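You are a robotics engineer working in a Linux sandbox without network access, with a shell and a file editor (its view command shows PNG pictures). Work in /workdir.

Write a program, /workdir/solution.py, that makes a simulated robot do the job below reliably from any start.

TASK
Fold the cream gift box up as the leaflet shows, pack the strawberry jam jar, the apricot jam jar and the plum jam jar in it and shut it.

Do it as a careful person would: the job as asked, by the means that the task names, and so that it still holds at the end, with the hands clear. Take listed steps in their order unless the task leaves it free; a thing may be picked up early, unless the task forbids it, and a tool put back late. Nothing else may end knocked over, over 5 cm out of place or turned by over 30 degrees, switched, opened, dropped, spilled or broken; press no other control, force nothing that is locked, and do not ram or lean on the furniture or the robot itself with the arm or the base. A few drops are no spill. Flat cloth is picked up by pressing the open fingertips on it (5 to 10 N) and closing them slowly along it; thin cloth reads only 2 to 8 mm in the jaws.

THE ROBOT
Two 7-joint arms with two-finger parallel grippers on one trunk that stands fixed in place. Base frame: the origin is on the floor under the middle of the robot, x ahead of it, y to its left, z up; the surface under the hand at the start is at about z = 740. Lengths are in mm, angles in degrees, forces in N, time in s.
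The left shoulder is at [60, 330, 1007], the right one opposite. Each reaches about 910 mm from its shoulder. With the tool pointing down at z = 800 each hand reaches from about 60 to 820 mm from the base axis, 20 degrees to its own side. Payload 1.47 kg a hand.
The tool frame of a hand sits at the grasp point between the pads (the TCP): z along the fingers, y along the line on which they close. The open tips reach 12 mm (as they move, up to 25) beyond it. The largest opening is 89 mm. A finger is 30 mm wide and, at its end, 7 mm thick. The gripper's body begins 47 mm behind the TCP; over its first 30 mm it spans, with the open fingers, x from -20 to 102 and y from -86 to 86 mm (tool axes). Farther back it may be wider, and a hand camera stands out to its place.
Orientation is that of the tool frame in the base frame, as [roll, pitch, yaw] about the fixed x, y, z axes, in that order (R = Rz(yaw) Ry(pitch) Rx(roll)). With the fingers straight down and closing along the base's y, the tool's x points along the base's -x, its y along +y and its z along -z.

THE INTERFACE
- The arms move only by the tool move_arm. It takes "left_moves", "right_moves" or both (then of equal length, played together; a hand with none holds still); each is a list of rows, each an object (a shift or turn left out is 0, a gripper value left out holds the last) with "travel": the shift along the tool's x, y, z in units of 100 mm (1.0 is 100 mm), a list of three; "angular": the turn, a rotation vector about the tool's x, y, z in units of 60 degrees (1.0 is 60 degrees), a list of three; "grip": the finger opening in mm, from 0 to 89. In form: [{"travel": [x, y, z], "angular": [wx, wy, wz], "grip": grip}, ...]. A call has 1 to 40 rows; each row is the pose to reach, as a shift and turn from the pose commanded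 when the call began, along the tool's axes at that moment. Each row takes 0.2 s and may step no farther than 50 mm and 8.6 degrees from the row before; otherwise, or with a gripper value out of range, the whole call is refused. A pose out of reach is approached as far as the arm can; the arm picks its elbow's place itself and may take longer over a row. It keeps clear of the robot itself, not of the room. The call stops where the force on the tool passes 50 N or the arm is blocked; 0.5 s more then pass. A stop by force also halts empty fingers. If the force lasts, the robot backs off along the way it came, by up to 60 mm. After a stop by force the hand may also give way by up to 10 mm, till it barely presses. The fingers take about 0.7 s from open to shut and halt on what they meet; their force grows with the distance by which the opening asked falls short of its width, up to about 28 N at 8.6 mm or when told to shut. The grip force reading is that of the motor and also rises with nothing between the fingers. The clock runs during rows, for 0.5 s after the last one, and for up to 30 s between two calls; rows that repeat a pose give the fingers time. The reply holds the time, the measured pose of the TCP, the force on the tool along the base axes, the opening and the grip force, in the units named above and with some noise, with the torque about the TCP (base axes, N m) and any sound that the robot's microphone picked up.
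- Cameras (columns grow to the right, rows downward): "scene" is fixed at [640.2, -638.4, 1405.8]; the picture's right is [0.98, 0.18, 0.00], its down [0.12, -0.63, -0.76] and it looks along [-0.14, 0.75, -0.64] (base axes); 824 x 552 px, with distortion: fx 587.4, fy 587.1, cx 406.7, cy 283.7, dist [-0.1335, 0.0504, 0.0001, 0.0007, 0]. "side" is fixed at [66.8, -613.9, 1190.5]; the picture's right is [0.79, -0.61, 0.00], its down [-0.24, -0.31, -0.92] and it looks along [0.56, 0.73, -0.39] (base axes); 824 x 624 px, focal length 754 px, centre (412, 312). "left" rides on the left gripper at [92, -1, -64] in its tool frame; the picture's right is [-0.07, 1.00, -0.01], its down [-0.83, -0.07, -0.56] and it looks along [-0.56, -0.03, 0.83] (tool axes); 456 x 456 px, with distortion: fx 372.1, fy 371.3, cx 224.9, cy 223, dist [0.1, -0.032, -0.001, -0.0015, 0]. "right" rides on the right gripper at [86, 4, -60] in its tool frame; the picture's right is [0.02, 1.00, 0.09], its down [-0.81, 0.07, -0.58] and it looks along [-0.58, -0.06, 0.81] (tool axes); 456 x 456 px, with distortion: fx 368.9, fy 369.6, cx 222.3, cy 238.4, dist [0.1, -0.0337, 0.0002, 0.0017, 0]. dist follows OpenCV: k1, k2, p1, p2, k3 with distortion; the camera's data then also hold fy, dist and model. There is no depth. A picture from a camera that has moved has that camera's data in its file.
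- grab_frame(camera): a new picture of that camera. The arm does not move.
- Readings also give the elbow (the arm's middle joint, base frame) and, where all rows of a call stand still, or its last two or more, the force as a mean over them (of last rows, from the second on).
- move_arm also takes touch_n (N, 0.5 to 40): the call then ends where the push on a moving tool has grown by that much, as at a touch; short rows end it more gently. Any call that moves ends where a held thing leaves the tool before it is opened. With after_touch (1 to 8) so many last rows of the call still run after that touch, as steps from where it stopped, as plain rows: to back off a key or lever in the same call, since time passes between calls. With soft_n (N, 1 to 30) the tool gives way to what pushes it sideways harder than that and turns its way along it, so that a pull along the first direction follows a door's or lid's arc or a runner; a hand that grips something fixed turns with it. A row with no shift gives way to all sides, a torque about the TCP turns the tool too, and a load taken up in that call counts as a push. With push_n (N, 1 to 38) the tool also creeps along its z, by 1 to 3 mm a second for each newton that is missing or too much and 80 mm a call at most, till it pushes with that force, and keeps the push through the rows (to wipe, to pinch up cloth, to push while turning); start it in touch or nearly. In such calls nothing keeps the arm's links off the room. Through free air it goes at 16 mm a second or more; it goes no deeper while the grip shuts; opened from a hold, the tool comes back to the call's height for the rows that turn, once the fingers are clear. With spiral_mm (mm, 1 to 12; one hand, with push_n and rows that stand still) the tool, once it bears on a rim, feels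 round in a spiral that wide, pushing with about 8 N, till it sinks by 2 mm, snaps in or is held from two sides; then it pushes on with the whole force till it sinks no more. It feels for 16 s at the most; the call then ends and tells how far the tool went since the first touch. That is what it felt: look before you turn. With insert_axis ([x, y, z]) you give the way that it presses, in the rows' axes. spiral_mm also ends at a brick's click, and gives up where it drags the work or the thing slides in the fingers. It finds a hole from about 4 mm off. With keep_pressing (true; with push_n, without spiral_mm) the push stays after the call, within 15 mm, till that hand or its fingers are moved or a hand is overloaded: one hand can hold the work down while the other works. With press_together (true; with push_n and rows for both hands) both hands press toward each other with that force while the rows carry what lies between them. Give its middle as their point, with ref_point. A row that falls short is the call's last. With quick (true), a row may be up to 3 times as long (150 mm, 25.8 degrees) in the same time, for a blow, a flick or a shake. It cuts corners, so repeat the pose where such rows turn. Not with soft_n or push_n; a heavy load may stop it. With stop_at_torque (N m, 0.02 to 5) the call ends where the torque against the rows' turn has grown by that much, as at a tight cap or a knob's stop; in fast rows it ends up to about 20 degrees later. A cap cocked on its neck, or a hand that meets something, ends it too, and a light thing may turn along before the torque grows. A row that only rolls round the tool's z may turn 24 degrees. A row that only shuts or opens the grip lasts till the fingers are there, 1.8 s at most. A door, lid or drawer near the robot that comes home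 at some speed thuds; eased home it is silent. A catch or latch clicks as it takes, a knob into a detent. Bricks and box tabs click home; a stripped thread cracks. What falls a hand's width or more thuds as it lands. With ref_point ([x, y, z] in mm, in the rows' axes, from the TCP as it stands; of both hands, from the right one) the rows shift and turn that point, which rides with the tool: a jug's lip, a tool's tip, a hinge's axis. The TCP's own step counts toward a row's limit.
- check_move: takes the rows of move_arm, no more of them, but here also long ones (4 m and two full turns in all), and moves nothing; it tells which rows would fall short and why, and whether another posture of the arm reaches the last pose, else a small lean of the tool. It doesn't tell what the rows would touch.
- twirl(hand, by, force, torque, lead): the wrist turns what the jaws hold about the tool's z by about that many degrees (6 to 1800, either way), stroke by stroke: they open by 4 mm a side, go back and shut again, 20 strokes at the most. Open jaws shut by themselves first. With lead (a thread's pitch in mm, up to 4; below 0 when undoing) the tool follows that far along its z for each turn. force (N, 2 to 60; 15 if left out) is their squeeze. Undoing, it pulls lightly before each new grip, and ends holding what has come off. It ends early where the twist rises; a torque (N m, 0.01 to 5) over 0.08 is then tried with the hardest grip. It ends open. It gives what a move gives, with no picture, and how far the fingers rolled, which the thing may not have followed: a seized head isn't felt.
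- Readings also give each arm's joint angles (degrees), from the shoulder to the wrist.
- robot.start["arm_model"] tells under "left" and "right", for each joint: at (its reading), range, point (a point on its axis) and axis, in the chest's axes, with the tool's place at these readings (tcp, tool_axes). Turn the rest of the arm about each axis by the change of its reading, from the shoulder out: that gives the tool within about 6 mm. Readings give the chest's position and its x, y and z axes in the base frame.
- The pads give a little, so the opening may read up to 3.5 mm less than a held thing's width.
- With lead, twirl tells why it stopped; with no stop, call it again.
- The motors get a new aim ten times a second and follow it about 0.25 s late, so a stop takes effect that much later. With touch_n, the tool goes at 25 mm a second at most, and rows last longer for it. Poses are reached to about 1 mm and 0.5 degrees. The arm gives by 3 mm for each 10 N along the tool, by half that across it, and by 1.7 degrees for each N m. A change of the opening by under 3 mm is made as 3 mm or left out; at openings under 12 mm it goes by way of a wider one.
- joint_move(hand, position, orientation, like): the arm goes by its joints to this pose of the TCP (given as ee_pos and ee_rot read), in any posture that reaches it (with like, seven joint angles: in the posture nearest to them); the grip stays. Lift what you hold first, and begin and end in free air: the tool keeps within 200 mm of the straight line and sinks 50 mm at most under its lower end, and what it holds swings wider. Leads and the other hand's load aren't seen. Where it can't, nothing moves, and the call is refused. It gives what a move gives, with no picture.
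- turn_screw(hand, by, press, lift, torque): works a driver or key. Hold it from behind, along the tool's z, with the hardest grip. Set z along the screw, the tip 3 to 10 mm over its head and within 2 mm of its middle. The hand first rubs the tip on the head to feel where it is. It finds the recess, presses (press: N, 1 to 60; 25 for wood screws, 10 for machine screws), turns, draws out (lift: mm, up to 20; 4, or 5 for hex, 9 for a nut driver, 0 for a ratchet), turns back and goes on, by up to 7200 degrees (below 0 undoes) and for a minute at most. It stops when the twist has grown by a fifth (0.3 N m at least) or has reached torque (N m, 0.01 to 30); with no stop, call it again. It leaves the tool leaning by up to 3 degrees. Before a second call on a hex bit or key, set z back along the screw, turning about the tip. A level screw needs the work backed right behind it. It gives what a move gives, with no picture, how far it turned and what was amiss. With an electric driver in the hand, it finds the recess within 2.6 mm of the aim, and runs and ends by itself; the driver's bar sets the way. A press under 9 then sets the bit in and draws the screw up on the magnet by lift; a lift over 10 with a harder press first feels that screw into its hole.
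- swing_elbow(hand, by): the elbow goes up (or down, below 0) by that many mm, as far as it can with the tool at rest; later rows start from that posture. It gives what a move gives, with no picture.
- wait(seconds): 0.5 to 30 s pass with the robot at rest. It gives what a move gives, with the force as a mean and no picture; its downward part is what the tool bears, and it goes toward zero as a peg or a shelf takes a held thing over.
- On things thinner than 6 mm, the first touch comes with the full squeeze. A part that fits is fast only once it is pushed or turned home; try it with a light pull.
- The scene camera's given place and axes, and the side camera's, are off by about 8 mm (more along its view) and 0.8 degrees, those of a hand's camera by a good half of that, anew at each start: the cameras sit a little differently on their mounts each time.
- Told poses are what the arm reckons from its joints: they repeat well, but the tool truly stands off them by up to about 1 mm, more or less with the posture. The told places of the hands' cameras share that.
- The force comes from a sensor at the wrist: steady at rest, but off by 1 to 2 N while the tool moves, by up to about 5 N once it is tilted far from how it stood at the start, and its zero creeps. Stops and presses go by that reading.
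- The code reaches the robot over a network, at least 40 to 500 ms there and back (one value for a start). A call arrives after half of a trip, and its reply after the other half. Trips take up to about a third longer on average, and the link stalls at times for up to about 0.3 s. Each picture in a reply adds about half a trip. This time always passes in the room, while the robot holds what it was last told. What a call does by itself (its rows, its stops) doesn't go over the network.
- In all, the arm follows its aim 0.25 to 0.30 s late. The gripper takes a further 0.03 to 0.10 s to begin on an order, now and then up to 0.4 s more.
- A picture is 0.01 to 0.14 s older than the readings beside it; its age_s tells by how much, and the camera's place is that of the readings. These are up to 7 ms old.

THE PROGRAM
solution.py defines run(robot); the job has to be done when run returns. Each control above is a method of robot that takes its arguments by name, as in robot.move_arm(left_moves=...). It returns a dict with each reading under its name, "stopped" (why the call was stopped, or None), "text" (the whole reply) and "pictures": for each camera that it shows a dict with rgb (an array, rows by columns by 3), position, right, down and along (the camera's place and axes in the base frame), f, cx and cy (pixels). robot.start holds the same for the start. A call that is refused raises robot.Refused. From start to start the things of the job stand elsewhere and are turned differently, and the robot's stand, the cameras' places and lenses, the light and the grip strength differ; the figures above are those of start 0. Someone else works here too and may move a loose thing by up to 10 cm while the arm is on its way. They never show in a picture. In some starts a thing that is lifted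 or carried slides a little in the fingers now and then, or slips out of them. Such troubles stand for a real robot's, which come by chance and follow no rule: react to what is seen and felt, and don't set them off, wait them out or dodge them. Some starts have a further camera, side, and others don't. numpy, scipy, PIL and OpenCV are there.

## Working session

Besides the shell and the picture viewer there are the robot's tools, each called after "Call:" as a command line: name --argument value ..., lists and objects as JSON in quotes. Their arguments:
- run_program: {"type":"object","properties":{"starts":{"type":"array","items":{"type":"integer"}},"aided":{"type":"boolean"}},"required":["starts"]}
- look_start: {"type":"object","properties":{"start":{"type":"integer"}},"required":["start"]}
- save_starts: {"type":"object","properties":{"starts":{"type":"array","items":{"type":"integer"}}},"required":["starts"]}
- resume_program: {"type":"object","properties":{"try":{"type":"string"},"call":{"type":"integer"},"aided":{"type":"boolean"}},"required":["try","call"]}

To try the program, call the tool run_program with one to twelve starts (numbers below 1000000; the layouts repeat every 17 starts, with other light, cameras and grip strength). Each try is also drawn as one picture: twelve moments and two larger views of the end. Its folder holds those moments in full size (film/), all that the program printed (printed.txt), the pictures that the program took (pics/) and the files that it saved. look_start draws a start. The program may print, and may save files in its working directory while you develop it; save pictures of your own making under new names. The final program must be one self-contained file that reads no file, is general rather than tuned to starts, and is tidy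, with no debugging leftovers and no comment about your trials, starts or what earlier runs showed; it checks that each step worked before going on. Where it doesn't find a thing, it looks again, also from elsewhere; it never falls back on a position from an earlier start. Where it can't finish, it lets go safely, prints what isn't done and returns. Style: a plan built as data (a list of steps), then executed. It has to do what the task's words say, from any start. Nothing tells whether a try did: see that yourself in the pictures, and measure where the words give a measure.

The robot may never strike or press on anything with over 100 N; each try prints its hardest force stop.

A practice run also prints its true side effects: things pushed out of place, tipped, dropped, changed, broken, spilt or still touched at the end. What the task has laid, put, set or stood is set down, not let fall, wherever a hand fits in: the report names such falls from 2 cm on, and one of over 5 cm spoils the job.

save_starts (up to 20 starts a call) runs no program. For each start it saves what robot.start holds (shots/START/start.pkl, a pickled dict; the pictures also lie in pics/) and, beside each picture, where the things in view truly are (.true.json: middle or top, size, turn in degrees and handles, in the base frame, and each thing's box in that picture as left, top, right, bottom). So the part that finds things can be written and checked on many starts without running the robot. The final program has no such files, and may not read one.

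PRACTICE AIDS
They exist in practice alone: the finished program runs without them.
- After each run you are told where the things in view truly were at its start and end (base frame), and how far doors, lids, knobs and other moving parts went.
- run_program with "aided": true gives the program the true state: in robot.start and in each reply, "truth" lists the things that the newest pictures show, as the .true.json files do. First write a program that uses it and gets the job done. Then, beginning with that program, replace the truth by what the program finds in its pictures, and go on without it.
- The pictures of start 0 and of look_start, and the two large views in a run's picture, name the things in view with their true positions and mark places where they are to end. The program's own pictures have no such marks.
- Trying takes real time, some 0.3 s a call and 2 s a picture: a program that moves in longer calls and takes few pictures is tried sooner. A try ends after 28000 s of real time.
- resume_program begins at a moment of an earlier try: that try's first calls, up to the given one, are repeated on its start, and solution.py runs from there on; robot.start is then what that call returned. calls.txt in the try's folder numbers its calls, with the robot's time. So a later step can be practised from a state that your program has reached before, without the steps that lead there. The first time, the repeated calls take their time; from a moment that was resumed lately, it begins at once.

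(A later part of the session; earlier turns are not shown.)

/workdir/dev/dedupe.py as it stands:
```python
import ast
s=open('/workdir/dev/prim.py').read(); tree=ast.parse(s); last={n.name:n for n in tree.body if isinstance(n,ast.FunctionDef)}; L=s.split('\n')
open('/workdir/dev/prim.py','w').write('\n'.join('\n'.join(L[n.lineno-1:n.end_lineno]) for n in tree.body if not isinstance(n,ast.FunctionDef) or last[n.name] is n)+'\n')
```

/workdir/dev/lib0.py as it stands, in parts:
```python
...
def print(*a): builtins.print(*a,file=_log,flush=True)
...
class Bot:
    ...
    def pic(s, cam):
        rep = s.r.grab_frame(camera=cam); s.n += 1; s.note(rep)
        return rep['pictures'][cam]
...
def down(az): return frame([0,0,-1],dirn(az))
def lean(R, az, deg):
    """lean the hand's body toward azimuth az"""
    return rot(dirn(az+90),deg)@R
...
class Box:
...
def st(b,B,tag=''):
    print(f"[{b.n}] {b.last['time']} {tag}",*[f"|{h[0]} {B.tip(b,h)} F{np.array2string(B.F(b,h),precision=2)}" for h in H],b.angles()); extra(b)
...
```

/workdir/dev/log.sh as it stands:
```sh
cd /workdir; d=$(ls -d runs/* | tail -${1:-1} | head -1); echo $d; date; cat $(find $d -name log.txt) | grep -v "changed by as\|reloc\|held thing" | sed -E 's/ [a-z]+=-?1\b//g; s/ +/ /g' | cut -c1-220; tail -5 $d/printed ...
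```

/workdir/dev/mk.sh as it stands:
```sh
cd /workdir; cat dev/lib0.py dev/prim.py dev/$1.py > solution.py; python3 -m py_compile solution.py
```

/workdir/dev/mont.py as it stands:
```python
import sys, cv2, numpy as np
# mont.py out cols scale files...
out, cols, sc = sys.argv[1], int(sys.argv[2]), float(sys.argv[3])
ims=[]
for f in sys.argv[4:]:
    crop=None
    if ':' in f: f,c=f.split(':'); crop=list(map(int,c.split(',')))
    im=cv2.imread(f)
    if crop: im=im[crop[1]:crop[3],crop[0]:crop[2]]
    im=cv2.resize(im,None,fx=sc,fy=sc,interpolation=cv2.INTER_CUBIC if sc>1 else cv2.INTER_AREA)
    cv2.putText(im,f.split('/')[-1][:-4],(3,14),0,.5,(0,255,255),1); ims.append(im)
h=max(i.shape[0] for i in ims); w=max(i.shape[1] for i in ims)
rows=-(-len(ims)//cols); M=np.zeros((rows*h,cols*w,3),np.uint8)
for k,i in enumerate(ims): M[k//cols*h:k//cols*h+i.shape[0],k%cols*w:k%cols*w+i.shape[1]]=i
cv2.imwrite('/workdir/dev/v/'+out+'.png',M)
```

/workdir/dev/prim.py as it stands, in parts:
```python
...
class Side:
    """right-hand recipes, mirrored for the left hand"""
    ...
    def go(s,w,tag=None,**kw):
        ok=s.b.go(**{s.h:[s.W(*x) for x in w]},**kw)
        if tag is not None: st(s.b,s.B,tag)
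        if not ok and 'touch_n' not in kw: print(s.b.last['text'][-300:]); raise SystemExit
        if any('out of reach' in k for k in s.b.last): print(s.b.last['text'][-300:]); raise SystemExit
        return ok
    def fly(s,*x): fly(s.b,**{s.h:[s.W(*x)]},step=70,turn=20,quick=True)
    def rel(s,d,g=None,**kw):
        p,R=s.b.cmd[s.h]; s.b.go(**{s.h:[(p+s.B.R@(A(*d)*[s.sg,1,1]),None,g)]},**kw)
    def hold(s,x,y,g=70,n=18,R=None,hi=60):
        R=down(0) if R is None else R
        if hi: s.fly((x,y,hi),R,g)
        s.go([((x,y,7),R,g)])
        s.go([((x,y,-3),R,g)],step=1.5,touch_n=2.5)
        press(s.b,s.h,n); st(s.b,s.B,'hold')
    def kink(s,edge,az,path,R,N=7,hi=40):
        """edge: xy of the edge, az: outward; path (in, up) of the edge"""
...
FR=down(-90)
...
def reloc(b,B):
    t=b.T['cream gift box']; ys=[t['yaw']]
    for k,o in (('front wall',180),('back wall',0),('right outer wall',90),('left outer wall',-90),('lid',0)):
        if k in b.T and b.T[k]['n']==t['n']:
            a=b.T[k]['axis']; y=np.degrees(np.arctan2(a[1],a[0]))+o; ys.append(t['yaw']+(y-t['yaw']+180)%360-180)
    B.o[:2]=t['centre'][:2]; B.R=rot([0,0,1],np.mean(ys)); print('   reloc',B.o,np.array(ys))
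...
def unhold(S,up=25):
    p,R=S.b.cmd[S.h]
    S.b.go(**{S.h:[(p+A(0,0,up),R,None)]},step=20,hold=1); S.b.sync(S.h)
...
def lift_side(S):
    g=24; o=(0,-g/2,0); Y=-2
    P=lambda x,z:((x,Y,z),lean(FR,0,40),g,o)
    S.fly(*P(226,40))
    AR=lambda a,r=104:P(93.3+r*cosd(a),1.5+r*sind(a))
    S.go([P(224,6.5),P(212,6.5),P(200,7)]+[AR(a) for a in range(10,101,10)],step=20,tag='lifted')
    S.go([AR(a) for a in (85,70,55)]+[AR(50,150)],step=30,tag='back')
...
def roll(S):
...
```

Call:
resume_program --try "runs/024_start0" --call 36 --aided true

```text
start 0: the program ran to its end; ended at 173 s after 30 calls; force stops 0; side effects: jam box left inner is still touched; picture: runs/032_start0/film.png
truly, at the start (base frame, mm): cream gift box middle [449.0, -71.0, 742.0], turned -92.0 degrees; strawberry jam jar middle [682.0, 112.0, 760.0], turned -90.0 degrees; cream gift box inside top [453.0, -71.0, 743.0], turned -92.0 degrees; apricot jam jar middle [536.0, 233.0, 760.0], turned -123.0 degrees; plum jam jar middle [613.0, 230.0, 760.0], turned 74.0 degrees; cream gift box right outer wall middle [444.0, -194.0, 742.0], turned to -0.0 degrees (shut 90.0, open 0.0); cream gift box right wall top middle [443.0, -226.0, 742.0], turned to 0.0 degrees (shut 90.0, open 0.0); cream gift box right front ear middle [360.0, -183.0, 742.0], turned to -0.0 degrees (shut 90.0, open 0.0); cream gift box right back ear middle [528.0, -189.0, 742.0], turned to 0.0 degrees (shut 90.0, open 0.0); cream gift box front wall middle [364.0, -68.0, 742.0], turned to 0.0 degrees (shut 90.0, open 0.0); cream gift box back wall middle [534.0, -75.0, 742.0], turned to -0.0 degrees (shut 90.0, open 0.0); cream gift box right inner wall middle [441.0, -258.0, 742.0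], turned to 0.0 degrees (shut 90.0, open 0.0); cream gift box right lid wing middle [615.0, -181.0, 742.0], turned to 0.0 degrees (shut 90.0, open 0.0); cream gift box lid middle [618.0, -78.0, 742.0], turned to -0.0 degrees (shut 90.0, open 0.0); cream gift box left outer wall middle [454.0, 51.0, 742.0], turned to -0.0 degrees (shut 90.0, open 0.0); cream gift box left front ear middle [369.0, 47.0, 742.0], turned to -0.0 degrees (shut 90.0, open 0.0)
truly, at the end (base frame, mm): cream gift box middle [450.0, -72.0, 742.0], turned -92.0 degrees; strawberry jam jar middle [682.0, 112.0, 760.0], turned -90.0 degrees; cream gift box inside top [454.0, -72.0, 743.0], turned -92.0 degrees; apricot jam jar middle [536.0, 233.0, 760.0], turned -123.0 degrees; plum jam jar middle [613.0, 230.0, 760.0], turned 74.0 degrees; cream gift box left inner wall middle [457.0, 114.0, 742.0], turned to 0.2 degrees (shut 90.0, open 0.0); cream gift box left wall top middle [456.0, 83.0, 742.0], turned to -0.2 degrees (shut 90.0, open 0.0); cream gift box left outer wall middle [455.0, 50.0, 742.0], turned to -0.0 degrees (shut 90.0, open 0.0); cream gift box left back ear middle [523.0, 33.0, 772.0], turned to -43.9 degrees (shut 90.0, open 0.0); cream gift box left front ear middle [384.0, 38.0, 771.0], turned to -43.0 degrees (shut 90.0, open 0.0); cream gift box right front ear middle [376.0, -178.0, 771.0], turned to -42.9 degrees (shut 90.0, open 0.0); cream gift box left lid wing middle [492.0, 30.0, 854.0], turned to 0.0 degrees (shut 90.0, open 0.0); cream gift box right lid wing middle [484.0, -177.0, 854.0], turned to -1.4 degrees (shut 90.0, open 0.0); cream gift box right wall top middle [444.0, -227.0, 742.0], turned to 1.3 degrees (shut 90.0, open 0.0); cream gift box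 right outer wall middle [445.0, -195.0, 742.0], turned to -0.0 degrees (shut 90.0, open 0.0); cream gift box right inner wall middle [443.0, -259.0, 743.0], turned to 1.3 degrees (shut 90.0, open 0.0)
truly, parts that move: cream gift box right outer wall turns from 90 (shut) to 0 (open) degrees: -0 at the start, -0 to -0 on the way, -0 at the end; cream gift box right wall top turns from 90 (shut) to 0 (open) degrees: 0 at the start, 0 to 1.3 on the way, 1.3 at the end; cream gift box right front ear turns from 90 (shut) to 0 (open) degrees: -0 at the start, -77.3 to 31.4 on the way, -42.9 at the end; cream gift box right back ear turns from 90 (shut) to 0 (open) degrees: 0 at the start, -78.8 to 32 on the way, -78.8 at the end; cream gift box front wall turns from 90 (shut) to 0 (open) degrees: 0 at the start, 0 to 162.3 on the way, 96.9 at the end; cream gift box back wall turns from 90 (shut) to 0 (open) degrees: -0 at the start, -0 to 163.5 on the way, 99.5 at the end; cream gift box right inner wall turns from 90 (shut) to 0 (open) degrees: 0 at the start, 0 to 1.4 on the way, 1.3 at the end; cream gift box right lid wing turns from 90 (shut) to 0 (open) degrees: 0 at the start, -1.4 to 0 on the way, -1.4 at the end
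```

```bash
cd /workdir; dev/log.sh
```

```text
runs/032_start0
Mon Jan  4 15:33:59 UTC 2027
[3] 90.9 110 |l [-194.6 1.3 2.6] F[-2.4 -5.1 29. ] |r [ 0.1 8.2 179.1] F[-0.03 0.8 1.7 ] bw=101 fw=42 l=12 tf=3 @447,-72,743/-93/1
[4] 94.0 140 |l [-194.5 1.3 2.7] F[-2.6 -5.2 29.1] |r [ 1. 35.7 32.4] F[0.53 4.42 1.5 ] bw=136 fw=42 @447,-72,742/-93/0
[5] 95.8 148 |l [-194.5 1.3 2.7] F[-2.42 -5.29 29.27] |r [ 0.9 33.3 30.1] F[1.44 5.37 7.38] bw=140 fw=42 lbe=-6 rbe=-6 @447,-72,742/-93/0
[6] 97.5 153 |l [-194.5 1.2 2.7] F[-2.4 -5.26 29.21] |r [ 0.7 31.2 28.3] F[ 2.68 3.84 11.3 ] bw=143 fw=42 lbe=-13 rbe=-14 @447,-72,742/-93/0
[7] 99.1 158 |l [-194.5 1.2 2.7] F[-2.41 -5.23 29.18] |r [ 0.7 29.7 26.3] F[ 3.17 3.69 13.73] bw=146 fw=42 lbe=-21 rbe=-23 @447,-72,742/-93/0
[8] 101.3 163 |l [-194.5 1.1 2.7] F[-2.44 -5.13 28.69] |r [ 0.7 28.3 24.2] F[ 4.06 2.33 18.19] bw=150 fw=42 lbe=-31 rbe=-33 @447,-72,742/-93/0
[9] 103.0 168 |l [-194.5 1. 2.7] F[-2.47 -5.23 28.91] |r [ 0.6 26.7 21.8] F[ 5.03 1.36 22.38] bw=153 fw=42 lbe=-42 rbe=-44 @447,-72,742/-93/0
[10] 104.7 173 |l [-194.5 1. 2.7] F[-2.47 -5.19 28.82] |r [ 0.8 24.4 16.3] F[ 5.56 -0.87 23.01] bw=160 fw=41 lbe=-65 rbe=-65 @447,-72,742/-93/0
[11] 106.4 178 |l [-194.5 1. 2.7] F[-2.42 -5.09 28.65] |r [ 0.4 23.6 14.1] F[ 5.21 -4.08 27.18] bw=162 fw=40 lbe=-78 rbe=-78 @447,-72,742/-93/0
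[12] 108.8 183 |l [-194.5 1.2 2.6] F[-2.32 -4.04 27.62] |r [ 0.5 23.5 13.6] F[ 7.08 -7.16 36.11] bw=163 fw=40 lbe=-79 rbe=-79 @447,-72,742/-93/0
[13] 111.3 188 |l [-194.5 1. 2.6] F[-2.37 -4.03 27.23] |r [ 0. 24.1 13.1] F[ 8.81 -9.25 44. ] bw=164 fw=39 lbe=-79 rbe=-79 @447,-72,742/-93/0
[14] 115.0 rel |l [-194.5 1.3 2.7] F[-2.46 -5.12 29.23] |r [ 0.1 88.9 234.8] F[ 0.36 -0.37 0.27] bw=100 fw=39 lbe=-44 @447,-72,742/-93/0
[17] 123.0 90 |l [-194.6 1.7 2.5] F[-2.52 -3.73 28.2 ] |r [-29.5 -74. 52.3] F[ 1.07 -3.35 1.3 ] bw=100 fw=87 lbe=-44 rfe=23 @449,-72,742/-92/0
[18] 126.0 140 |l [-194.5 1.4 2.6] F[-2.47 -4.63 28.7 ] |r [-30.4 -33.5 31.2] F[ 1.61 -2.22 4.7 ] bw=100 fw=136 lbe=-44 lfe=-2 rfe=-2 @450,-72,742/-92/0
[19] 128.4 148 |l [-194.5 1.6 2.6] F[-1.92 -3.81 27.55] |r [-30.6 -29.8 27. ] F[ 3.49 -7.26 9.75] bw=100 fw=143 lbe=-44 lfe=-12 rfe=-13 @450,-72,742/-92/0
[20] 130.8 153 |l [-194.5 1.7 2.5] F[-1.87 -4.03 27.48] |r [-30.5 -27.5 24.1] F[ 3.52 -7.32 10.86] bw=100 fw=147 lbe=-44 lfe=-23 rfe=-25 @450,-72,742/-92/0
[21] 133.2 158 |l [-194.5 1.5 2.4] F[-1.9 -3.35 27.11] |r [-30.7 -25.7 21.6] F[ 5.16 -9.06 13.73] bw=100 fw=150 lbe=-44 lfe=-33 rfe=-35 @450,-72,742/-92/0
[22] 135.4 163 |l [-194.5 1.7 2.6] F[-1.94 -4.05 28.22] |r [-30.8 -23.6 17.8] F[ 6. -9.43 16.94] bw=100 fw=156 lbe=-44 lfe=-53 rfe=-54 @450,-72,742/-92/0
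[23] 137.8 168 |l [-194.5 1.7 2.5] F[-2.15 -3.85 28.36] |r [-30.9 -22. 14.4] F[ 4.43 -6.7 14.56] bw=100 fw=160 lbe=-44 lfe=-71 rfe=-71 @450,-72,742/-92/0
[24] 140.4 173 |l [-194.5 1.5 2.6] F[-2.11 -3.88 28.12] |r [-30.9 -21.7 13.9] F[ 6.55 -9.46 22.6 ] bw=100 fw=161 lbe=-44 lfe=-74 rfe=-74 @450,-72,742/-92/0
[25] 142.6 178 |l [-194.6 1.7 2.6] F[-2.05 -4.16 28.12] |r [-30.9 -21.5 13.4] F[ 9.65 -11.06 31.78] bw=100 fw=162 lbe=-44 lfe=-76 rfe=-76 @450,-72,742/-92/0
[26] 145.1 183 |l [-194.6 1.7 2.6] F[-2.06 -3.5 27.66] |r [-30.9 -21.4 13.1] F[ 12.71 -13.17 41.08] bw=100 fw=162 lbe=-44 lfe=-77 rfe=-77 @450,-72,742/-92/0
[27] 148.3 rel |l [-194.5 1.8 2.6] F[-2.07 -4.08 28.39] |r [-30.1 -95.3 75. ] F[ 0.43 -0.36 0.3 ] bw=100 fw=97 lbe=-44 lfe=-43 rfe=-43 @450,-72,742/-92/0
[29] 161.7 wait |l [-194.5 1.8 2.6] F[-2.31 -4.38 28.67] |r [ 149.5 -119.4 99.7] F[ 0.29 -0.23 0.13] lbe=-44 lfe=-43 rfe=-43 @450,-72,742/-92/0
[30] 172.6 wait |l [-194.5 1.8 2.6] F[-2.31 -4.38 28.66] |r [ 149.5 -119.4 99.7] F[ 0.25 -0.29 0.19] lbe=-44 lfe=-43 rfe=-43 @450,-72,742/-92/0
66 172.6 s wait
```

```bash
cd /workdir; cat >> dev/prim.py <<'E'
def fold_ear(S,y):
    R=lean(FR,0,42); R2=lean(R,-90,14) if y>0 else R
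    P=lambda x,v,z=14,R=R:((x,y*(57.5-v),z),R,0)
    S.fly(*P(185,-60,40))
    S.go([P(160,-60),P(113,-60)],step=25,tag='behind')
    S.go([P(116,-50),P(126,-34),P(131,-16),P(129,0),P(123,13),P(113,24,15),P(97,32,17,R2),P(80,41,18,R2),P(64,38,18,R2),P(59,29,18,R2)],step=14,hold=1,tag='ear top')
    S.go([P(62,38,22,R2),P(66,40,78,R2),P(170,40,78)],step=25,tag='ear rel')
def enter(S):
    R=down(0)
    S.fly((60,-65,85),R,30)
    S.go([((60,-4,85),R,30)],step=25,tag='lid back')
    S.hold(60,-4,30,n=22,hi=0)
def side(S):
    b,B=S.b,S.B
    reloc(b,B); fold_ear(S,-1); reloc(b,B); fold_ear(S,1)
    S.rel((40,0,0)); reloc(b,B)
    S.kink((212,0),0,sidepath,down(0)); S.rel((0,0,10))
    reloc(b,B); lift_side(S); reloc(b,B); roll(S)
E
python3 dev/dedupe.py
cat > dev/e6.py <<'E'
def run(robot):
    b = Bot(robot); B=Box((449,-71.3,740),-92.3); R=Side(b,B,1); L=Side(b,B,-1)
    reloc(b,B); R.rel((40,0,20)); enter(R)
    unhold(L,70); side(L)
    L.rel((0,-65,0)); reloc(b,B); enter(L)
    unhold(R,90); R.rel((130,-20,0)); side(R)
    R.rel((100,-40,0)); unhold(L,90); L.rel((130,-20,0)); st(b,B,'end'); b.pic('scene'); b.pic('side')
E
dev/mk.sh e6
```

```text
(no output)
```

Call:
resume_program --try "runs/032_start0" --call 63 --aided true

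```text
start 0: the program ran to its end; ended at 334 s after 82 calls; force stops 0; side effects: none; picture: runs/033_start0/film.png
truly, at the start (base frame, mm): cream gift box middle [449.0, -71.0, 742.0], turned -92.0 degrees; strawberry jam jar middle [682.0, 112.0, 760.0], turned -90.0 degrees; cream gift box inside top [453.0, -71.0, 743.0], turned -92.0 degrees; apricot jam jar middle [536.0, 233.0, 760.0], turned -123.0 degrees; plum jam jar middle [613.0, 230.0, 760.0], turned 74.0 degrees; cream gift box right outer wall middle [444.0, -194.0, 742.0], turned to -0.0 degrees (shut 90.0, open 0.0); cream gift box right wall top middle [443.0, -226.0, 742.0], turned to 0.0 degrees (shut 90.0, open 0.0); cream gift box right front ear middle [360.0, -183.0, 742.0], turned to -0.0 degrees (shut 90.0, open 0.0); cream gift box right back ear middle [528.0, -189.0, 742.0], turned to 0.0 degrees (shut 90.0, open 0.0); cream gift box front wall middle [364.0, -68.0, 742.0], turned to 0.0 degrees (shut 90.0, open 0.0); cream gift box back wall middle [534.0, -75.0, 742.0], turned to -0.0 degrees (shut 90.0, open 0.0); cream gift box right inner wall middle [441.0, -258.0, 742.0], turned to 0.0 degrees (shut 90.0, open 0.0); cream gift box right lid wing middle [615.0, -181.0, 742.0], turned to 0.0 degrees (shut 90.0, open 0.0); cream gift box lid middle [618.0, -78.0, 742.0], turned to -0.0 degrees (shut 90.0, open 0.0); cream gift box left outer wall middle [454.0, 51.0, 742.0], turned to -0.0 degrees (shut 90.0, open 0.0); cream gift box left front ear middle [369.0, 47.0, 742.0], turned to -0.0 degrees (shut 90.0, open 0.0)
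truly, at the end (base frame, mm): cream gift box middle [450.0, -71.0, 742.0], turned -92.0 degrees; strawberry jam jar middle [682.0, 112.0, 760.0], turned -90.0 degrees; cream gift box inside top [454.0, -71.0, 743.0], turned -92.0 degrees; apricot jam jar middle [536.0, 233.0, 760.0], turned -123.0 degrees; plum jam jar middle [613.0, 230.0, 760.0], turned 74.0 degrees; cream gift box left wall top middle [454.0, 63.0, 786.0], turned to 53.8 degrees (shut 90.0, open 0.0); cream gift box left inner wall middle [453.0, 41.0, 807.0], turned to 41.3 degrees (shut 90.0, open 0.0); cream gift box right wall top middle [446.0, -200.0, 790.0], turned to 52.9 degrees (shut 90.0, open 0.0); cream gift box right inner wall middle [446.0, -175.0, 810.0], turned to 40.5 degrees (shut 90.0, open 0.0); cream gift box left lid wing middle [520.0, 30.0, 855.0], turned to 0.0 degrees (shut 90.0, open 0.0); cream gift box left outer wall middle [453.0, 43.0, 762.0], turned to 44.4 degrees (shut 90.0, open 0.0); cream gift box right outer wall middle [446.0, -182.0, 764.0], turned to 51.3 degrees (shut 90.0, open 0.0); cream gift box right front ear middle [413.0, -163.0, 771.0], turned to 83.0 degrees (shut 90.0, open 0.0); cream gift box left front ear middle [418.0, 22.0, 771.0], turned to 84.9 degrees (shut 90.0, open 0.0); cream gift box left back ear middle [487.0, 22.0, 771.0], turned to 80.7 degrees (shut 90.0, open 0.0); cream gift box right lid wing middle [514.0, -176.0, 855.0], turned to -1.3 degrees (shut 90.0, open 0.0)
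truly, parts that move: cream gift box right outer wall turns from 90 (shut) to 0 (open) degrees: -0 at the start, -0 to 90.3 on the way, 51.3 at the end; cream gift box right wall top turns from 90 (shut) to 0 (open) degrees: 0 at the start, 0 to 93.1 on the way, 52.9 at the end; cream gift box right front ear turns from 90 (shut) to 0 (open) degrees: -0 at the start, -77.3 to 159.5 on the way, 83 at the end; cream gift box right back ear turns from 90 (shut) to 0 (open) degrees: 0 at the start, -78.8 to 154.6 on the way, 89.3 at the end; cream gift box front wall turns from 90 (shut) to 0 (open) degrees: 0 at the start, 0 to 162.3 on the way, 85 at the end; cream gift box back wall turns from 90 (shut) to 0 (open) degrees: -0 at the start, -0 to 163.5 on the way, 84.6 at the end; cream gift box right inner wall turns from 90 (shut) to 0 (open) degrees: 0 at the start, 0 to 74.5 on the way, 40.5 at the end; cream gift box right lid wing turns from 90 (shut) to 0 (open) degrees: 0 at the start, -1.4 to 0 on the way, -1.3 at the end
```

```bash
cd /workdir; dev/log.sh
```

```text
runs/033_start0
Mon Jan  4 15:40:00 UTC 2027
[3] 157.1 lid back |l [-194.3 0.6 2.6] F[-2.13 -4.29 28.7 ] |r [60.4 -4.9 84.6] F[ 0.23 -0.69 0.3 ] bw=88 fw=97 lbe=-44 lfe=-43 rbe=-44 rfe=-43 @450,-72,742/-92/0
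[6] 163.8 hold |l [-194.4 0.5 2.5] F[-1.96 -3.77 27.36] |r [60.3 -4.2 2.9] F[ 2.75 -2.68 22.3 ] bw=84 fw=95 lbe=-44 lfe=-43 rbe=-44 rfe=-43 @450,-72,742/-92/0
[9] 169.4 behind |l [-113.1 -118.4 13.9] F[ 2.11 -0.12 1.6 ] |r [60.3 -4.2 2.9] F[ 1.59 -2.24 20.5 ] bw=84 fw=95 lfe=-43 rbe=-44 rfe=-43 @450,-72,742/-92/0
[10] 174.1 ear top |l [-58.8 -29.1 17.9] F[1.98 0.58 1.7 ] |r [60.4 -4.1 2.8] F[ 2.61 -2.9 21.6 ] bw=84 fw=89 lbe=-44 lfe=163 rbe=-44 rfe=-43 @451,-72,742/-92/0
[11] 176.9 ear rel |l [-169.8 -18.5 78.2] F[2. 0.08 1.5 ] |r [60.3 -4. 2.8] F[ 2.71 -2.7 21.4 ] bw=84 fw=84 lfe=85 rbe=-44 rfe=-43 @451,-72,742/-92/0
[13] 180.0 behind |l [-112.3 116.9 13.1] F[ 1.71 -0.23 1.4 ] |r [60.4 -5. 2.8] F[ 2.1 -2.62 20.7 ] bw=84 fw=84 lbe=-44 rbe=-44 rfe=-43 @451,-72,742/-92/0
[14] 184.6 ear top |l [-58.8 27.3 17.1] F[ 2.13 -0.62 1.7 ] |r [60.3 -5.1 2.8] F[ 2.43 -3.21 21.5 ] bw=84 fw=84 lbe=155 lfe=85 rbe=-44 rfe=-43 @451,-72,742/-92/0
[15] 187.5 ear rel |l [-170. 16.8 77.8] F[ 2.11 -0.22 1.2 ] |r [60.3 -5. 2.8] F[ 2.72 -3. 21.8 ] bw=82 fw=84 lbe=81 rbe=-44 rfe=-43 @451,-72,742/-92/0
[20] 195.2 pre |l [-228.9 0.3 0.4] F[-7. -0.07 1.4 ] |r [60.4 -5. 2.8] F[ 2.52 -2.9 21.1 ] bw=82 fw=84 rbe=-44 rfe=-43 @451,-72,742/-92/0
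[21] 198.3 kinked |l [-205.4 0.1 52.5] F[-2.89 -0.41 1.4 ] |r [60.3 -5. 2.8] F[ 2.61 -2.7 21.7 ] bw=82 fw=84 lbe=81 liw=16 low=2 lwt=36 rbe=-44 rfe=-43 @451,-72,742/-92/0
[22] 199.9 free |l [-240.3 -0.4 51.4] F[0.1 0. 0.1] |r [60.3 -5. 2.8] F[ 2.52 -3. 21.2 ] bw=82 fw=84 liw=3 lwt=13 rbe=-44 rfe=-43 @451,-72,742/-92/0
[25] 206.8 lifted |l [-66. -1.8 112. ] F[1.2 0.05 2.5 ] |r [60.2 -4.9 2.8] F[ 2.22 -3.02 21.1 ] bw=82 fw=84 lfe=88 liw=10 low=84 lwt=27 rbe=-44 rfe=-43 @451,-72,742/-92/0
[26] 209.4 back |l [-180.6 -1.3 124.4] F[ 1.8 -0.03 1.5 ] |r [60.2 -4.8 2.8] F[ 2.42 -2.91 21.4 ] bw=82 fw=84 liw=4 lwt=15 rbe=-44 rfe=-43 @451,-72,742/-92/0
[28] 218.3 up |l [-109. -3.5 107.4] F[-0.31 0.29 0.8 ] |r [60.2 -4.8 2.8] F[ 2.32 -3.01 21.1 ] bw=82 fw=84 lfe=89 liw=7 low=89 lwt=22 rbe=-44 rfe=-43 @451,-72,742/-92/0
[29] 220.7 over |l [-82.5 -3.2 70.5] F[ 0.5 -0.08 2.4 ] |r [60.2 -4.8 2.8] F[ 2.21 -2.72 21.2 ] bw=82 fw=84 lbe=90 lfe=90 liw=15 low=90 lwt=65 rbe=-44 rfe=-43 @451,-72,742/-92/0
[30] 224.3 in 120 |l [-76.6 -3.4 46.8] F[-0.32 0.59 2.9 ] |r [60.2 -4.8 2.8] F[ 2.3 -2.61 21.4 ] bw=84 fw=84 lbe=91 lfe=90 liw=24 low=90 lwt=89 rbe=-44 rfe=-43 @451,-72,742/-92/0
[31] 226.4 in 140 |l [-77.9 -3.7 34.8] F[0.58 0.62 2.9 ] |r [60.2 -4.8 2.8] F[ 2.11 -2.92 21. ] bw=85 fw=85 lbe=90 lfe=90 liw=41 low=90 lwt=93 rbe=-44 rfe=-43 @451,-72,742/-92/0
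[32] 228.3 in 160 |l [-84.2 -4. 24.7] F[ 1.61 -0.34 2.3 ] |r [60.2 -5. 2.8] F[ 2.13 -3.32 21.3 ] bw=85 fw=85 lbe=90 lfe=90 liw=63 low=90 lwt=96 rbe=-44 rfe=-43 @451,-72,742/-92/0
[33] 230.6 in 175 |l [-84.9 -3.8 24.4] F[ 3.42 -3.07 6.9 ] |r [60.1 -5. 2.8] F[ 1.91 -2.93 21. ] bw=85 fw=86 lbe=89 lfe=89 liw=72 low=89 lwt=91 rbe=-44 rfe=-43 @451,-72,742/-92/0
[34] 232.6 squeeze |l [-85.6 -3.7 24.7] F[ 3.26 -4.71 12.69] |r [60. -4.9 2.8] F[ 1.82 -2.56 20.7 ] bw=85 fw=86 lbe=89 lfe=89 liw=77 low=89 lwt=88 rbe=-44 rfe=-43 @451,-72,742/-92/0
19.2 27.1
[36] 235.3 done |l [-90.1 -4. 89.5] F[0.2 0.11 0. ] |r [60. -4.7 2.8] F[ 1.9 -2.53 21.3 ] bw=85 fw=86 lbe=83 lfe=85 liw=41 low=51 lwt=54 rbe=-44 rfe=-43 @451,-72,742/-92/0
[40] 243.3 lid back |l [-60.5 -3.6 86.1] F[ 0.01 -0.2 0.2 ] |r [59.7 -4.6 2.9] F[ 2.42 -3.01 21.9 ] bw=85 fw=86 lbe=82 lfe=85 liw=41 lwt=54 rbe=-44 rfe=-43 @451,-72,742/-92/0
[43] 248.8 hold |l [-59.6 -3.4 2.9] F[-3.23 -3.42 21.72] |r [59.7 -4.6 2.9] F[ 2.38 -2.75 21.05] bw=84 fw=86 lbe=81 lfe=85 liw=48 low=44 lwt=64 rbe=-44 rfe=-43 @451,-72,742/-92/0
[48] 258.7 behind |l [-59.5 -3.3 2.9] F[-3.55 -4.04 22.6 ] |r [ 113.7 -117.1 14. ] F[ 0.4 -0.08 0.2 ] bw=84 fw=86 lbe=81 lfe=85 liw=48 low=44 lwt=64 rfe=-43 @451,-72,742/-92/0
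[49] 263.4 ear top |l [-59.5 -3.3 2.9] F[-3.35 -4.03 22.5 ] |r [ 59.6 -27.8 18.1] F[0.46 0.92 0. ] bw=84 fw=88 lbe=81 lfe=85 liw=48 low=44 lwt=64 rbe=-44 rfe=160 @451,-72,742/-92/0
[50] 266.8 ear rel |l [-59.5 -3.3 2.9] F[-3.35 -3.83 22.5 ] |r [170.1 -16.8 77.9] F[0.19 0.21 0.2 ] bw=84 fw=84 lbe=81 lfe=85 liw=48 low=44 lwt=64 rfe=83 @451,-72,742/-92/0
[52] 270.9 behind |l [-59.4 -3.2 2.8] F[-3.65 -4.05 22.7 ] |r [113.1 116.9 13.7] F[ 0.4 -0.08 0.2 ] bw=84 fw=84 lbe=81 lfe=85 liw=48 low=44 lwt=64 rbe=-44 @451,-72,742/-92/0
[53] 275.5 ear top |l [-59.4 -3.2 2.9] F[-3.35 -3.83 22.5 ] |r [58.7 27.8 18.3] F[ 0.12 -0.5 0.1 ] bw=82 fw=84 lbe=81 lfe=85 liw=48 low=44 lwt=64 rbe=155 rfe=83 @451,-72,742/-92/0
[54] 279.0 ear rel |l [-59.3 -3.2 2.8] F[-3.15 -3.93 22.6 ] |r [169.1 17.7 76.9] F[0.1 0.1 0.1] bw=82 fw=84 lbe=81 lfe=85 liw=48 low=44 lwt=64 rbe=80 @451,-72,742/-92/0
[59] 287.8 pre |l [-59.3 -3.1 2.8] F[-3.36 -3.63 22.5 ] |r [229. 0.4 0.4] F[ 8.41 -0.17 1.6 ] bw=82 fw=84 lbe=81 lfe=85 liw=48 low=44 lwt=64 @451,-72,742/-92/0
[60] 290.8 kinked |l [-59.3 -3.1 2.8] F[-3.36 -3.63 22.5 ] |r [205.3 0.4 52.5] F[3.5 0.14 1.8 ] bw=82 fw=84 lbe=81 lfe=85 liw=48 low=44 lwt=64 riw=15 row=4 rwt=35 @451,-72,742/-92/0
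[61] 293.3 free |l [-59.3 -3.1 2.8] F[-3.26 -3.63 22.4 ] |r [239.2 0. 52.1] F[-0.18 -0.41 0.1 ] bw=82 fw=84 lbe=81 lfe=85 liw=48 low=44 lwt=64 rwt=13 @451,-72,742/-92/0
[64] 300.2 lifted |l [-59.2 -3.1 2.8] F[-2.77 -3.41 22.3 ] |r [ 65.5 -1.4 112.1] F[0.98 0.54 0.5 ] bw=82 fw=84 lbe=81 lfe=85 liw=48 low=45 lwt=64 riw=7 row=86 rwt=25 @452,-72,742/-92/0
[65] 302.1 back |l [-59.2 -3.1 2.8] F[-3.56 -3.64 22.6 ] |r [180.3 -2.3 124. ] F[ 0.2 -0.09 0. ] bw=82 fw=84 lbe=81 lfe=85 liw=48 low=45 lwt=64 rwt=15 @452,-72,742/-92/0
[67] 309.7 up |l [-59.2 -4. 2.8] F[-2.88 -3.21 22. ] |r [108. -4. 107.5] F[ 0.91 -0.17 0.3 ] bw=82 fw=84 lbe=81 lfe=85 liw=48 low=45 lwt=64 riw=5 row=90 rwt=22 @452,-72,742/-92/0
[68] 312.2 over |l [-59.2 -3.9 2.8] F[-3.17 -3.33 22.2 ] |r [81.5 -3.3 71.2] F[0.09 0.2 2.5 ] fw=84 lbe=81 lfe=85 liw=48 low=45 lwt=64 rbe=90 rfe=90 riw=14 row=90 rwt=65 @452,-72,742/-92/0
[69] 315.3 in 120 |l [-59.1 -3.9 2.8] F[-2.98 -3.22 22.3 ] |r [75.4 -3.6 47.8] F[ 0.71 -0.17 2.8 ] fw=84 lbe=81 lfe=85 liw=48 low=45 lwt=64 rbe=90 rfe=90 riw=26 row=90 rwt=84 @452,-72,742/-92/0
[70] 317.4 in 140 |l [-59.1 -4. 2.8] F[-2.98 -3.22 22.1 ] |r [77.9 -3.3 36. ] F[-0.39 -0.22 3. ] fw=84 lbe=81 lfe=85 liw=48 low=45 lwt=64 rbe=90 rfe=90 riw=41 row=90 rwt=91 @452,-72,742/-92/0
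[71] 319.8 in 160 |l [-59.1 -4. 2.9] F[-3.07 -3.52 22. ] |r [84.1 -3.1 26.3] F[1.79 0.17 4.6 ] fw=85 lbe=81 lfe=85 liw=48 low=45 lwt=64 rbe=90 rfe=90 riw=65 row=90 rwt=93 @452,-72,742/-92/0
[72] 321.9 in 175 |l [-59.1 -4. 2.8] F[-2.78 -3.21 21.8 ] |r [85.8 -3.1 25.9] F[-0.92 -2.04 12.4 ] fw=85 lbe=81 lfe=85 liw=48 low=45 lwt=64 rbe=89 rfe=89 riw=71 row=89 rwt=92 @452,-72,742/-92/0
[73] 324.0 squeeze |l [-59.1 -4. 2.8] F[-2.74 -2.99 21.62] |r [86.1 -3.1 25.9] F[-1.13 -4.91 17.7 ] fw=85 lbe=81 lfe=85 liw=48 low=45 lwt=64 rbe=89 rfe=89 riw=74 row=89 rwt=89 @452,-72,742/-92/0
19.2 27.6
[75] 326.7 done |l [-58.8 -3.8 2.9] F[-3.17 -3.33 21.9 ] |r [89.5 -3.3 90.6] F[ 0.02 -0.5 0.1 ] bw=85 fw=85 lbe=81 lfe=85 liw=48 low=45 lwt=64 rfe=83 riw=40 rwt=53 @452,-72,742/-92/0
[80] 333.3 end |l [-189.9 -24.2 92.9] F[0.3 0.01 0.1 ] |r [188.6 -43.2 89.6] F[-0.09 -0.3 0.2 ] lbe=81 lfe=85 liw=41 low=44 lwt=54 rfe=83 riw=40 row=51 rwt=53 @450,-71,742/-92/0
145 334.0 s grab_frame
```

```bash
cd /workdir; p=runs/033_start0/pics; ls $p; python3 dev/mont.py a 2 1.4 $(ls $p/*left.png $p/*right.png) $(ls $p/*side.png):280,168,736,624 $(ls $p/*scene.png):200,96,656,552
```

```text
130_left.json
130_left.png
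132_left.json
132_left.png
174_right.json
174_right.png
176_right.json
176_right.png
182_scene.json
182_scene.png
183_side.json
183_side.png
```

View /workdir/dev/v/a.png

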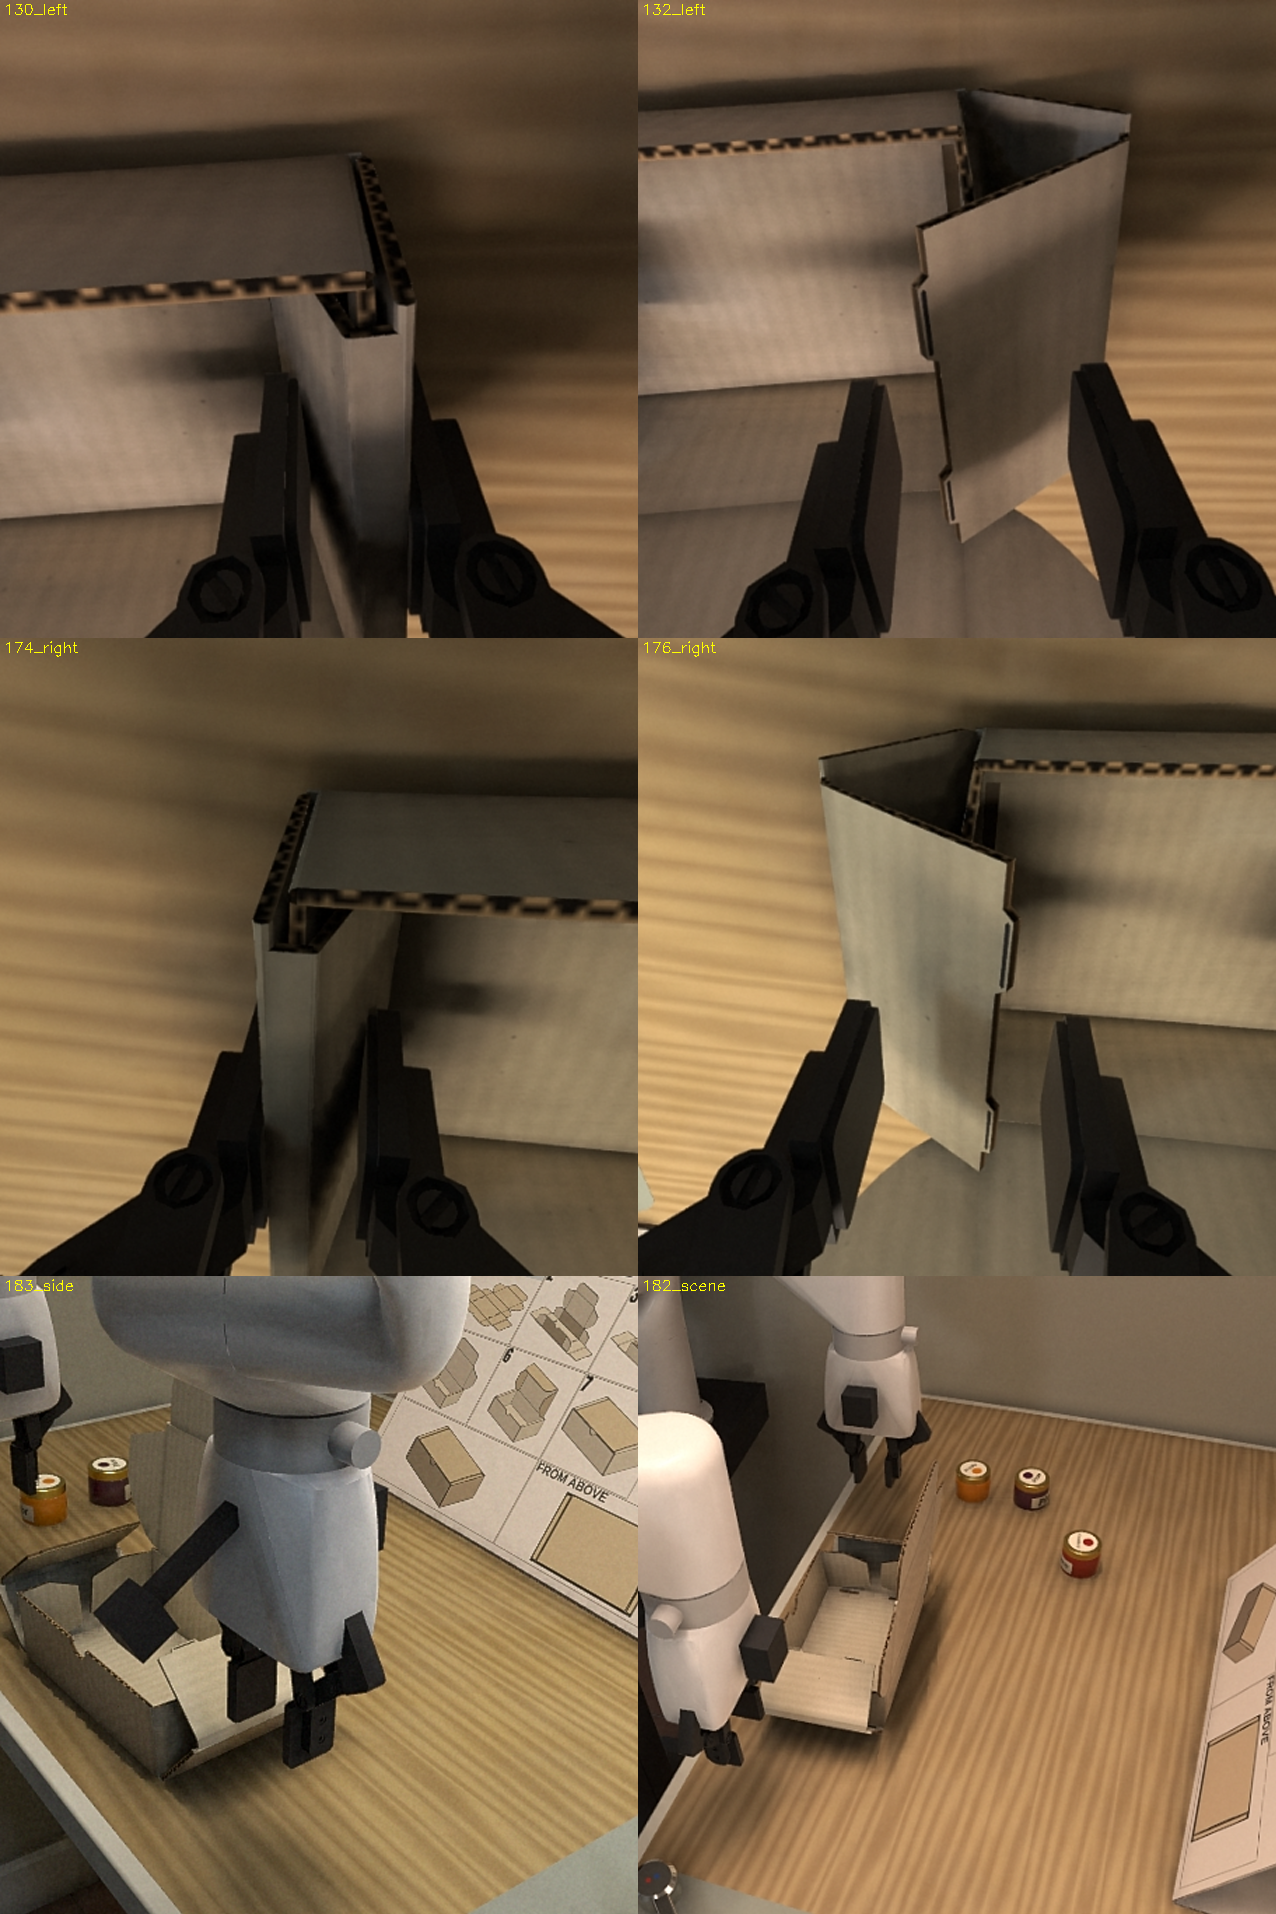

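```bash
cd /workdir; cat > dev/e6.py <<'E'
def run(robot):
    b = Bot(robot); B=Box((449,-71.3,740),-92.3); R=Side(b,B,1); L=Side(b,B,-1)
    reloc(b,B); S=L; Y=-4
    I=lambda xi,z,xo:(((xi+xo)/2,Y,z),FR,xo-xi)
    def g(): print('    grip',S.b.last[S.h+'_grip_width'],S.b.last[S.h+'_grasp_force'])
    S.go([I(60,25,98),I(63,17,98)],step=3,hold=1,tag='low'); g()
    for xi,z,xo in ((67,16,97),(71,16.5,96),(75,17,95.5),(79,17.5,95),(83,18,95)):
        S.go([I(xi,z,xo)],step=1,hold=2,tag=xi); g()
    S.go([((89.8,Y,18),FR,0)],step=2,hold=4,tag='squeeze'); g()
    S.go([((89.8,Y,15),FR,0)],step=1,hold=2,tag='down'); g()
    S.b.pic(S.h)
    S.go([((89.8,Y,18),FR,20)]*4,tag='open')
    S.go([((89.8,Y,22),FR,40)]*4+[((89.8,Y,90),FR,40)],hold=1,tag='done')
    S.b.pic(S.h)
E
dev/mk.sh e6
```

```text
(no output)
```

Call:
resume_program --try "runs/033_start0" --call 94 --aided true

```text
start 0: the program ran to its end; ended at 247 s after 12 calls; force stops 0; side effects: jam box is still touched; picture: runs/034_start0/film.png
truly, at the start (base frame, mm): cream gift box middle [449.0, -71.0, 742.0], turned -92.0 degrees; strawberry jam jar middle [682.0, 112.0, 760.0], turned -90.0 degrees; cream gift box inside top [453.0, -71.0, 743.0], turned -92.0 degrees; apricot jam jar middle [536.0, 233.0, 760.0], turned -123.0 degrees; plum jam jar middle [613.0, 230.0, 760.0], turned 74.0 degrees; cream gift box right outer wall middle [444.0, -194.0, 742.0], turned to -0.0 degrees (shut 90.0, open 0.0); cream gift box right wall top middle [443.0, -226.0, 742.0], turned to 0.0 degrees (shut 90.0, open 0.0); cream gift box right front ear middle [360.0, -183.0, 742.0], turned to -0.0 degrees (shut 90.0, open 0.0); cream gift box right back ear middle [528.0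, -189.0, 742.0], turned to 0.0 degrees (shut 90.0, open 0.0); cream gift box front wall middle [364.0, -68.0, 742.0], turned to 0.0 degrees (shut 90.0, open 0.0); cream gift box back wall middle [534.0, -75.0, 742.0], turned to -0.0 degrees (shut 90.0, open 0.0); cream gift box right inner wall middle [441.0, -258.0, 742.0], turned to 0.0 degrees (shut 90.0, open 0.0); cream gift box right lid wing middle [615.0, -181.0, 742.0], turned to 0.0 degrees (shut 90.0, open 0.0); cream gift box lid middle [618.0, -78.0, 742.0], turned to -0.0 degrees (shut 90.0, open 0.0); cream gift box left outer wall middle [454.0, 51.0, 742.0], turned to -0.0 degrees (shut 90.0, open 0.0); cream gift box left front ear middle [369.0, 47.0, 742.0], turned to -0.0 degrees (shut 90.0, open 0.0)
truly, at the end (base frame, mm): cream gift box middle [451.0, -72.0, 742.0], turned -92.0 degrees; strawberry jam jar middle [682.0, 112.0, 760.0], turned -90.0 degrees; cream gift box inside top [455.0, -72.0, 743.0], turned -92.0 degrees; apricot jam jar middle [536.0, 233.0, 760.0], turned -123.0 degrees; plum jam jar middle [613.0, 230.0, 760.0], turned 74.0 degrees; cream gift box left wall top middle [455.0, 19.0, 800.0], turned to 76.6 degrees (shut 90.0, open 0.0); cream gift box right outer wall middle [446.0, -194.0, 742.0], turned to 0.0 degrees (shut 90.0, open 0.0); cream gift box left lid wing middle [522.0, 29.0, 855.0], turned to 0.0 degrees (shut 90.0, open 0.0); cream gift box left inner wall middle [454.0, 15.0, 773.0], turned to 102.5 degrees (shut 90.0, open 0.0); cream gift box front wall middle [392.0, -69.0, 770.0], turned to 85.6 degrees (shut 90.0, open 0.0); cream gift box left outer wall middle [455.0, 22.0, 771.0], turned to 89.6 degrees (shut 90.0, open 0.0); cream gift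 box right front ear middle [371.0, -177.0, 768.0], turned to -42.9 degrees (shut 90.0, open 0.0); cream gift box left front ear middle [421.0, 20.0, 771.0], turned to 89.5 degrees (shut 90.0, open 0.0); cream gift box back wall middle [510.0, -74.0, 771.0], turned to 84.8 degrees (shut 90.0, open 0.0); cream gift box right back ear middle [523.0, -182.0, 768.0], turned to -43.8 degrees (shut 90.0, open 0.0); cream gift box right wall top middle [445.0, -226.0, 742.0], turned to 1.2 degrees (shut 90.0, open 0.0)
truly, parts that move: cream gift box right outer wall turns from 90 (shut) to 0 (open) degrees: -0 at the start, -0 to -0 on the way, 0 at the end; cream gift box right wall top turns from 90 (shut) to 0 (open) degrees: 0 at the start, 0 to 1.3 on the way, 1.2 at the end; cream gift box right front ear turns from 90 (shut) to 0 (open) degrees: -0 at the start, -42.9 to -0 on the way, -42.9 at the end; cream gift box right back ear turns from 90 (shut) to 0 (open) degrees: 0 at the start, -43.9 to 0 on the way, -43.8 at the end; cream gift box front wall turns from 90 (shut) to 0 (open) degrees: 0 at the start, 0 to 96.9 on the way, 85.6 at the end; cream gift box back wall turns from 90 (shut) to 0 (open) degrees: -0 at the start, -0 to 99.5 on the way, 84.8 at the end; cream gift box right inner wall turns from 90 (shut) to 0 (open) degrees: 0 at the start, 0 to 1.3 on the way, 1.3 at the end; cream gift box right lid wing turns from 90 (shut) to 0 (open) degrees: 0 at the start, -1.4 to 0 on the way, -1.4 at the end
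```

```bash
cd /workdir; dev/log.sh
```

```text
runs/034_start0
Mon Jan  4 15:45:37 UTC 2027
[1] 228.9 low |l [-81.4 -3.8 16.4] F[1.08 0.44 2. ] |r [60.2 -5.1 2.9] F[ 2.13 -3.42 21.4 ] bw=85 fw=86 lbe=90 lfe=90 liw=57 low=90 lwt=96 rbe=-44 rfe=-43 @451,-72,742/-92/0
 grip 35.1 0.8
[2] 230.7 67 |l [-82.7 -4. 14.3] F[ 1.69 -0.25 0.69] |r [60.2 -5.1 2.9] F[ 2.18 -3.39 21.48] bw=85 fw=86 lbe=90 lfe=90 liw=62 low=90 lwt=96 rbe=-44 rfe=-43 @451,-72,742/-92/0
 grip 29.6 0.5
[3] 232.4 71 |l [-83.2 -4.3 14.8] F[ 3.88 0.58 -0.84] |r [60.2 -5.1 2.9] F[ 2.13 -3.44 21.51] bw=85 fw=86 lbe=89 lfe=89 liw=65 low=89 lwt=96 rbe=-44 rfe=-43 @451,-72,742/-92/0
 grip 25.2 1.4
[4] 234.1 75 |l [-83.6 -4.3 15.1] F[4.98 1.41 0.07] |r [60.2 -4.9 2.9] F[ 1.93 -3.17 21.29] bw=85 fw=86 lbe=89 lfe=89 liw=72 low=89 lwt=91 rbe=-44 rfe=-43 @451,-72,742/-92/0
 grip 23.1 6.6
[5] 236.4 79 |l [-86. -4.7 15.7] F[4.44 0.5 0.13] |r [60.1 -4.9 2.9] F[ 1.76 -2.95 21.17] bw=85 fw=86 lbe=89 lfe=89 liw=90 low=89 lwt=79 rbe=-44 rfe=-43 @451,-72,742/-92/0
 grip 18.5 5.5
[6] 238.5 83 |l [-88.3 -4.5 16.2] F[4.73 0.72 0.09] |r [60. -4.8 2.9] F[ 1.7 -2.83 21.07] bw=85 fw=86 lbe=89 lfe=89 liw=103 low=89 lwt=71 rbe=-44 rfe=-43 @451,-72,742/-92/0
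 grip 14.0 6.4
[7] 240.3 squeeze |l [-90.4 -4.4 16.4] F[ 1.8 -1.53 1.79] |r [59.8 -4.7 2.9] F[ 1.3 -2.47 20.67] bw=85 fw=86 lbe=90 lfe=90 liw=110 low=90 lwt=70 rbe=-44 rfe=-43 @451,-72,742/-92/0
 grip 9.1 24.0
[8] 242.2 down |l [-90.4 -4.3 16.4] F[-0.15 -4.19 6.83] |r [59.8 -4.6 2.8] F[ 1.31 -3.85 22.98] bw=85 fw=86 lbe=90 lfe=90 liw=110 low=90 lwt=70 rbe=-44 rfe=-43 @451,-72,742/-92/0
 grip 9.1 23.8
[10] 244.3 open |l [-90.8 -4.5 16.5] F[ 0.06 -0.06 0.22] |r [59.8 -4.4 2.8] F[ 1.27 -3.65 23.02] bw=85 fw=86 lbe=90 lfe=90 liw=103 low=90 lwt=76 rbe=-44 rfe=-43 @451,-72,742/-92/0
[11] 246.6 done |l [-90.5 -4.1 88.8] F[ 0.1 -0.1 0. ] |r [59.8 -4.4 2.8] F[ 1.33 -3.25 23.2 ] bw=85 fw=86 lbe=90 lfe=90 liw=103 low=90 lwt=76 rbe=-44 rfe=-43 @451,-72,742/-92/0
106 246.9 s grab_frame
```

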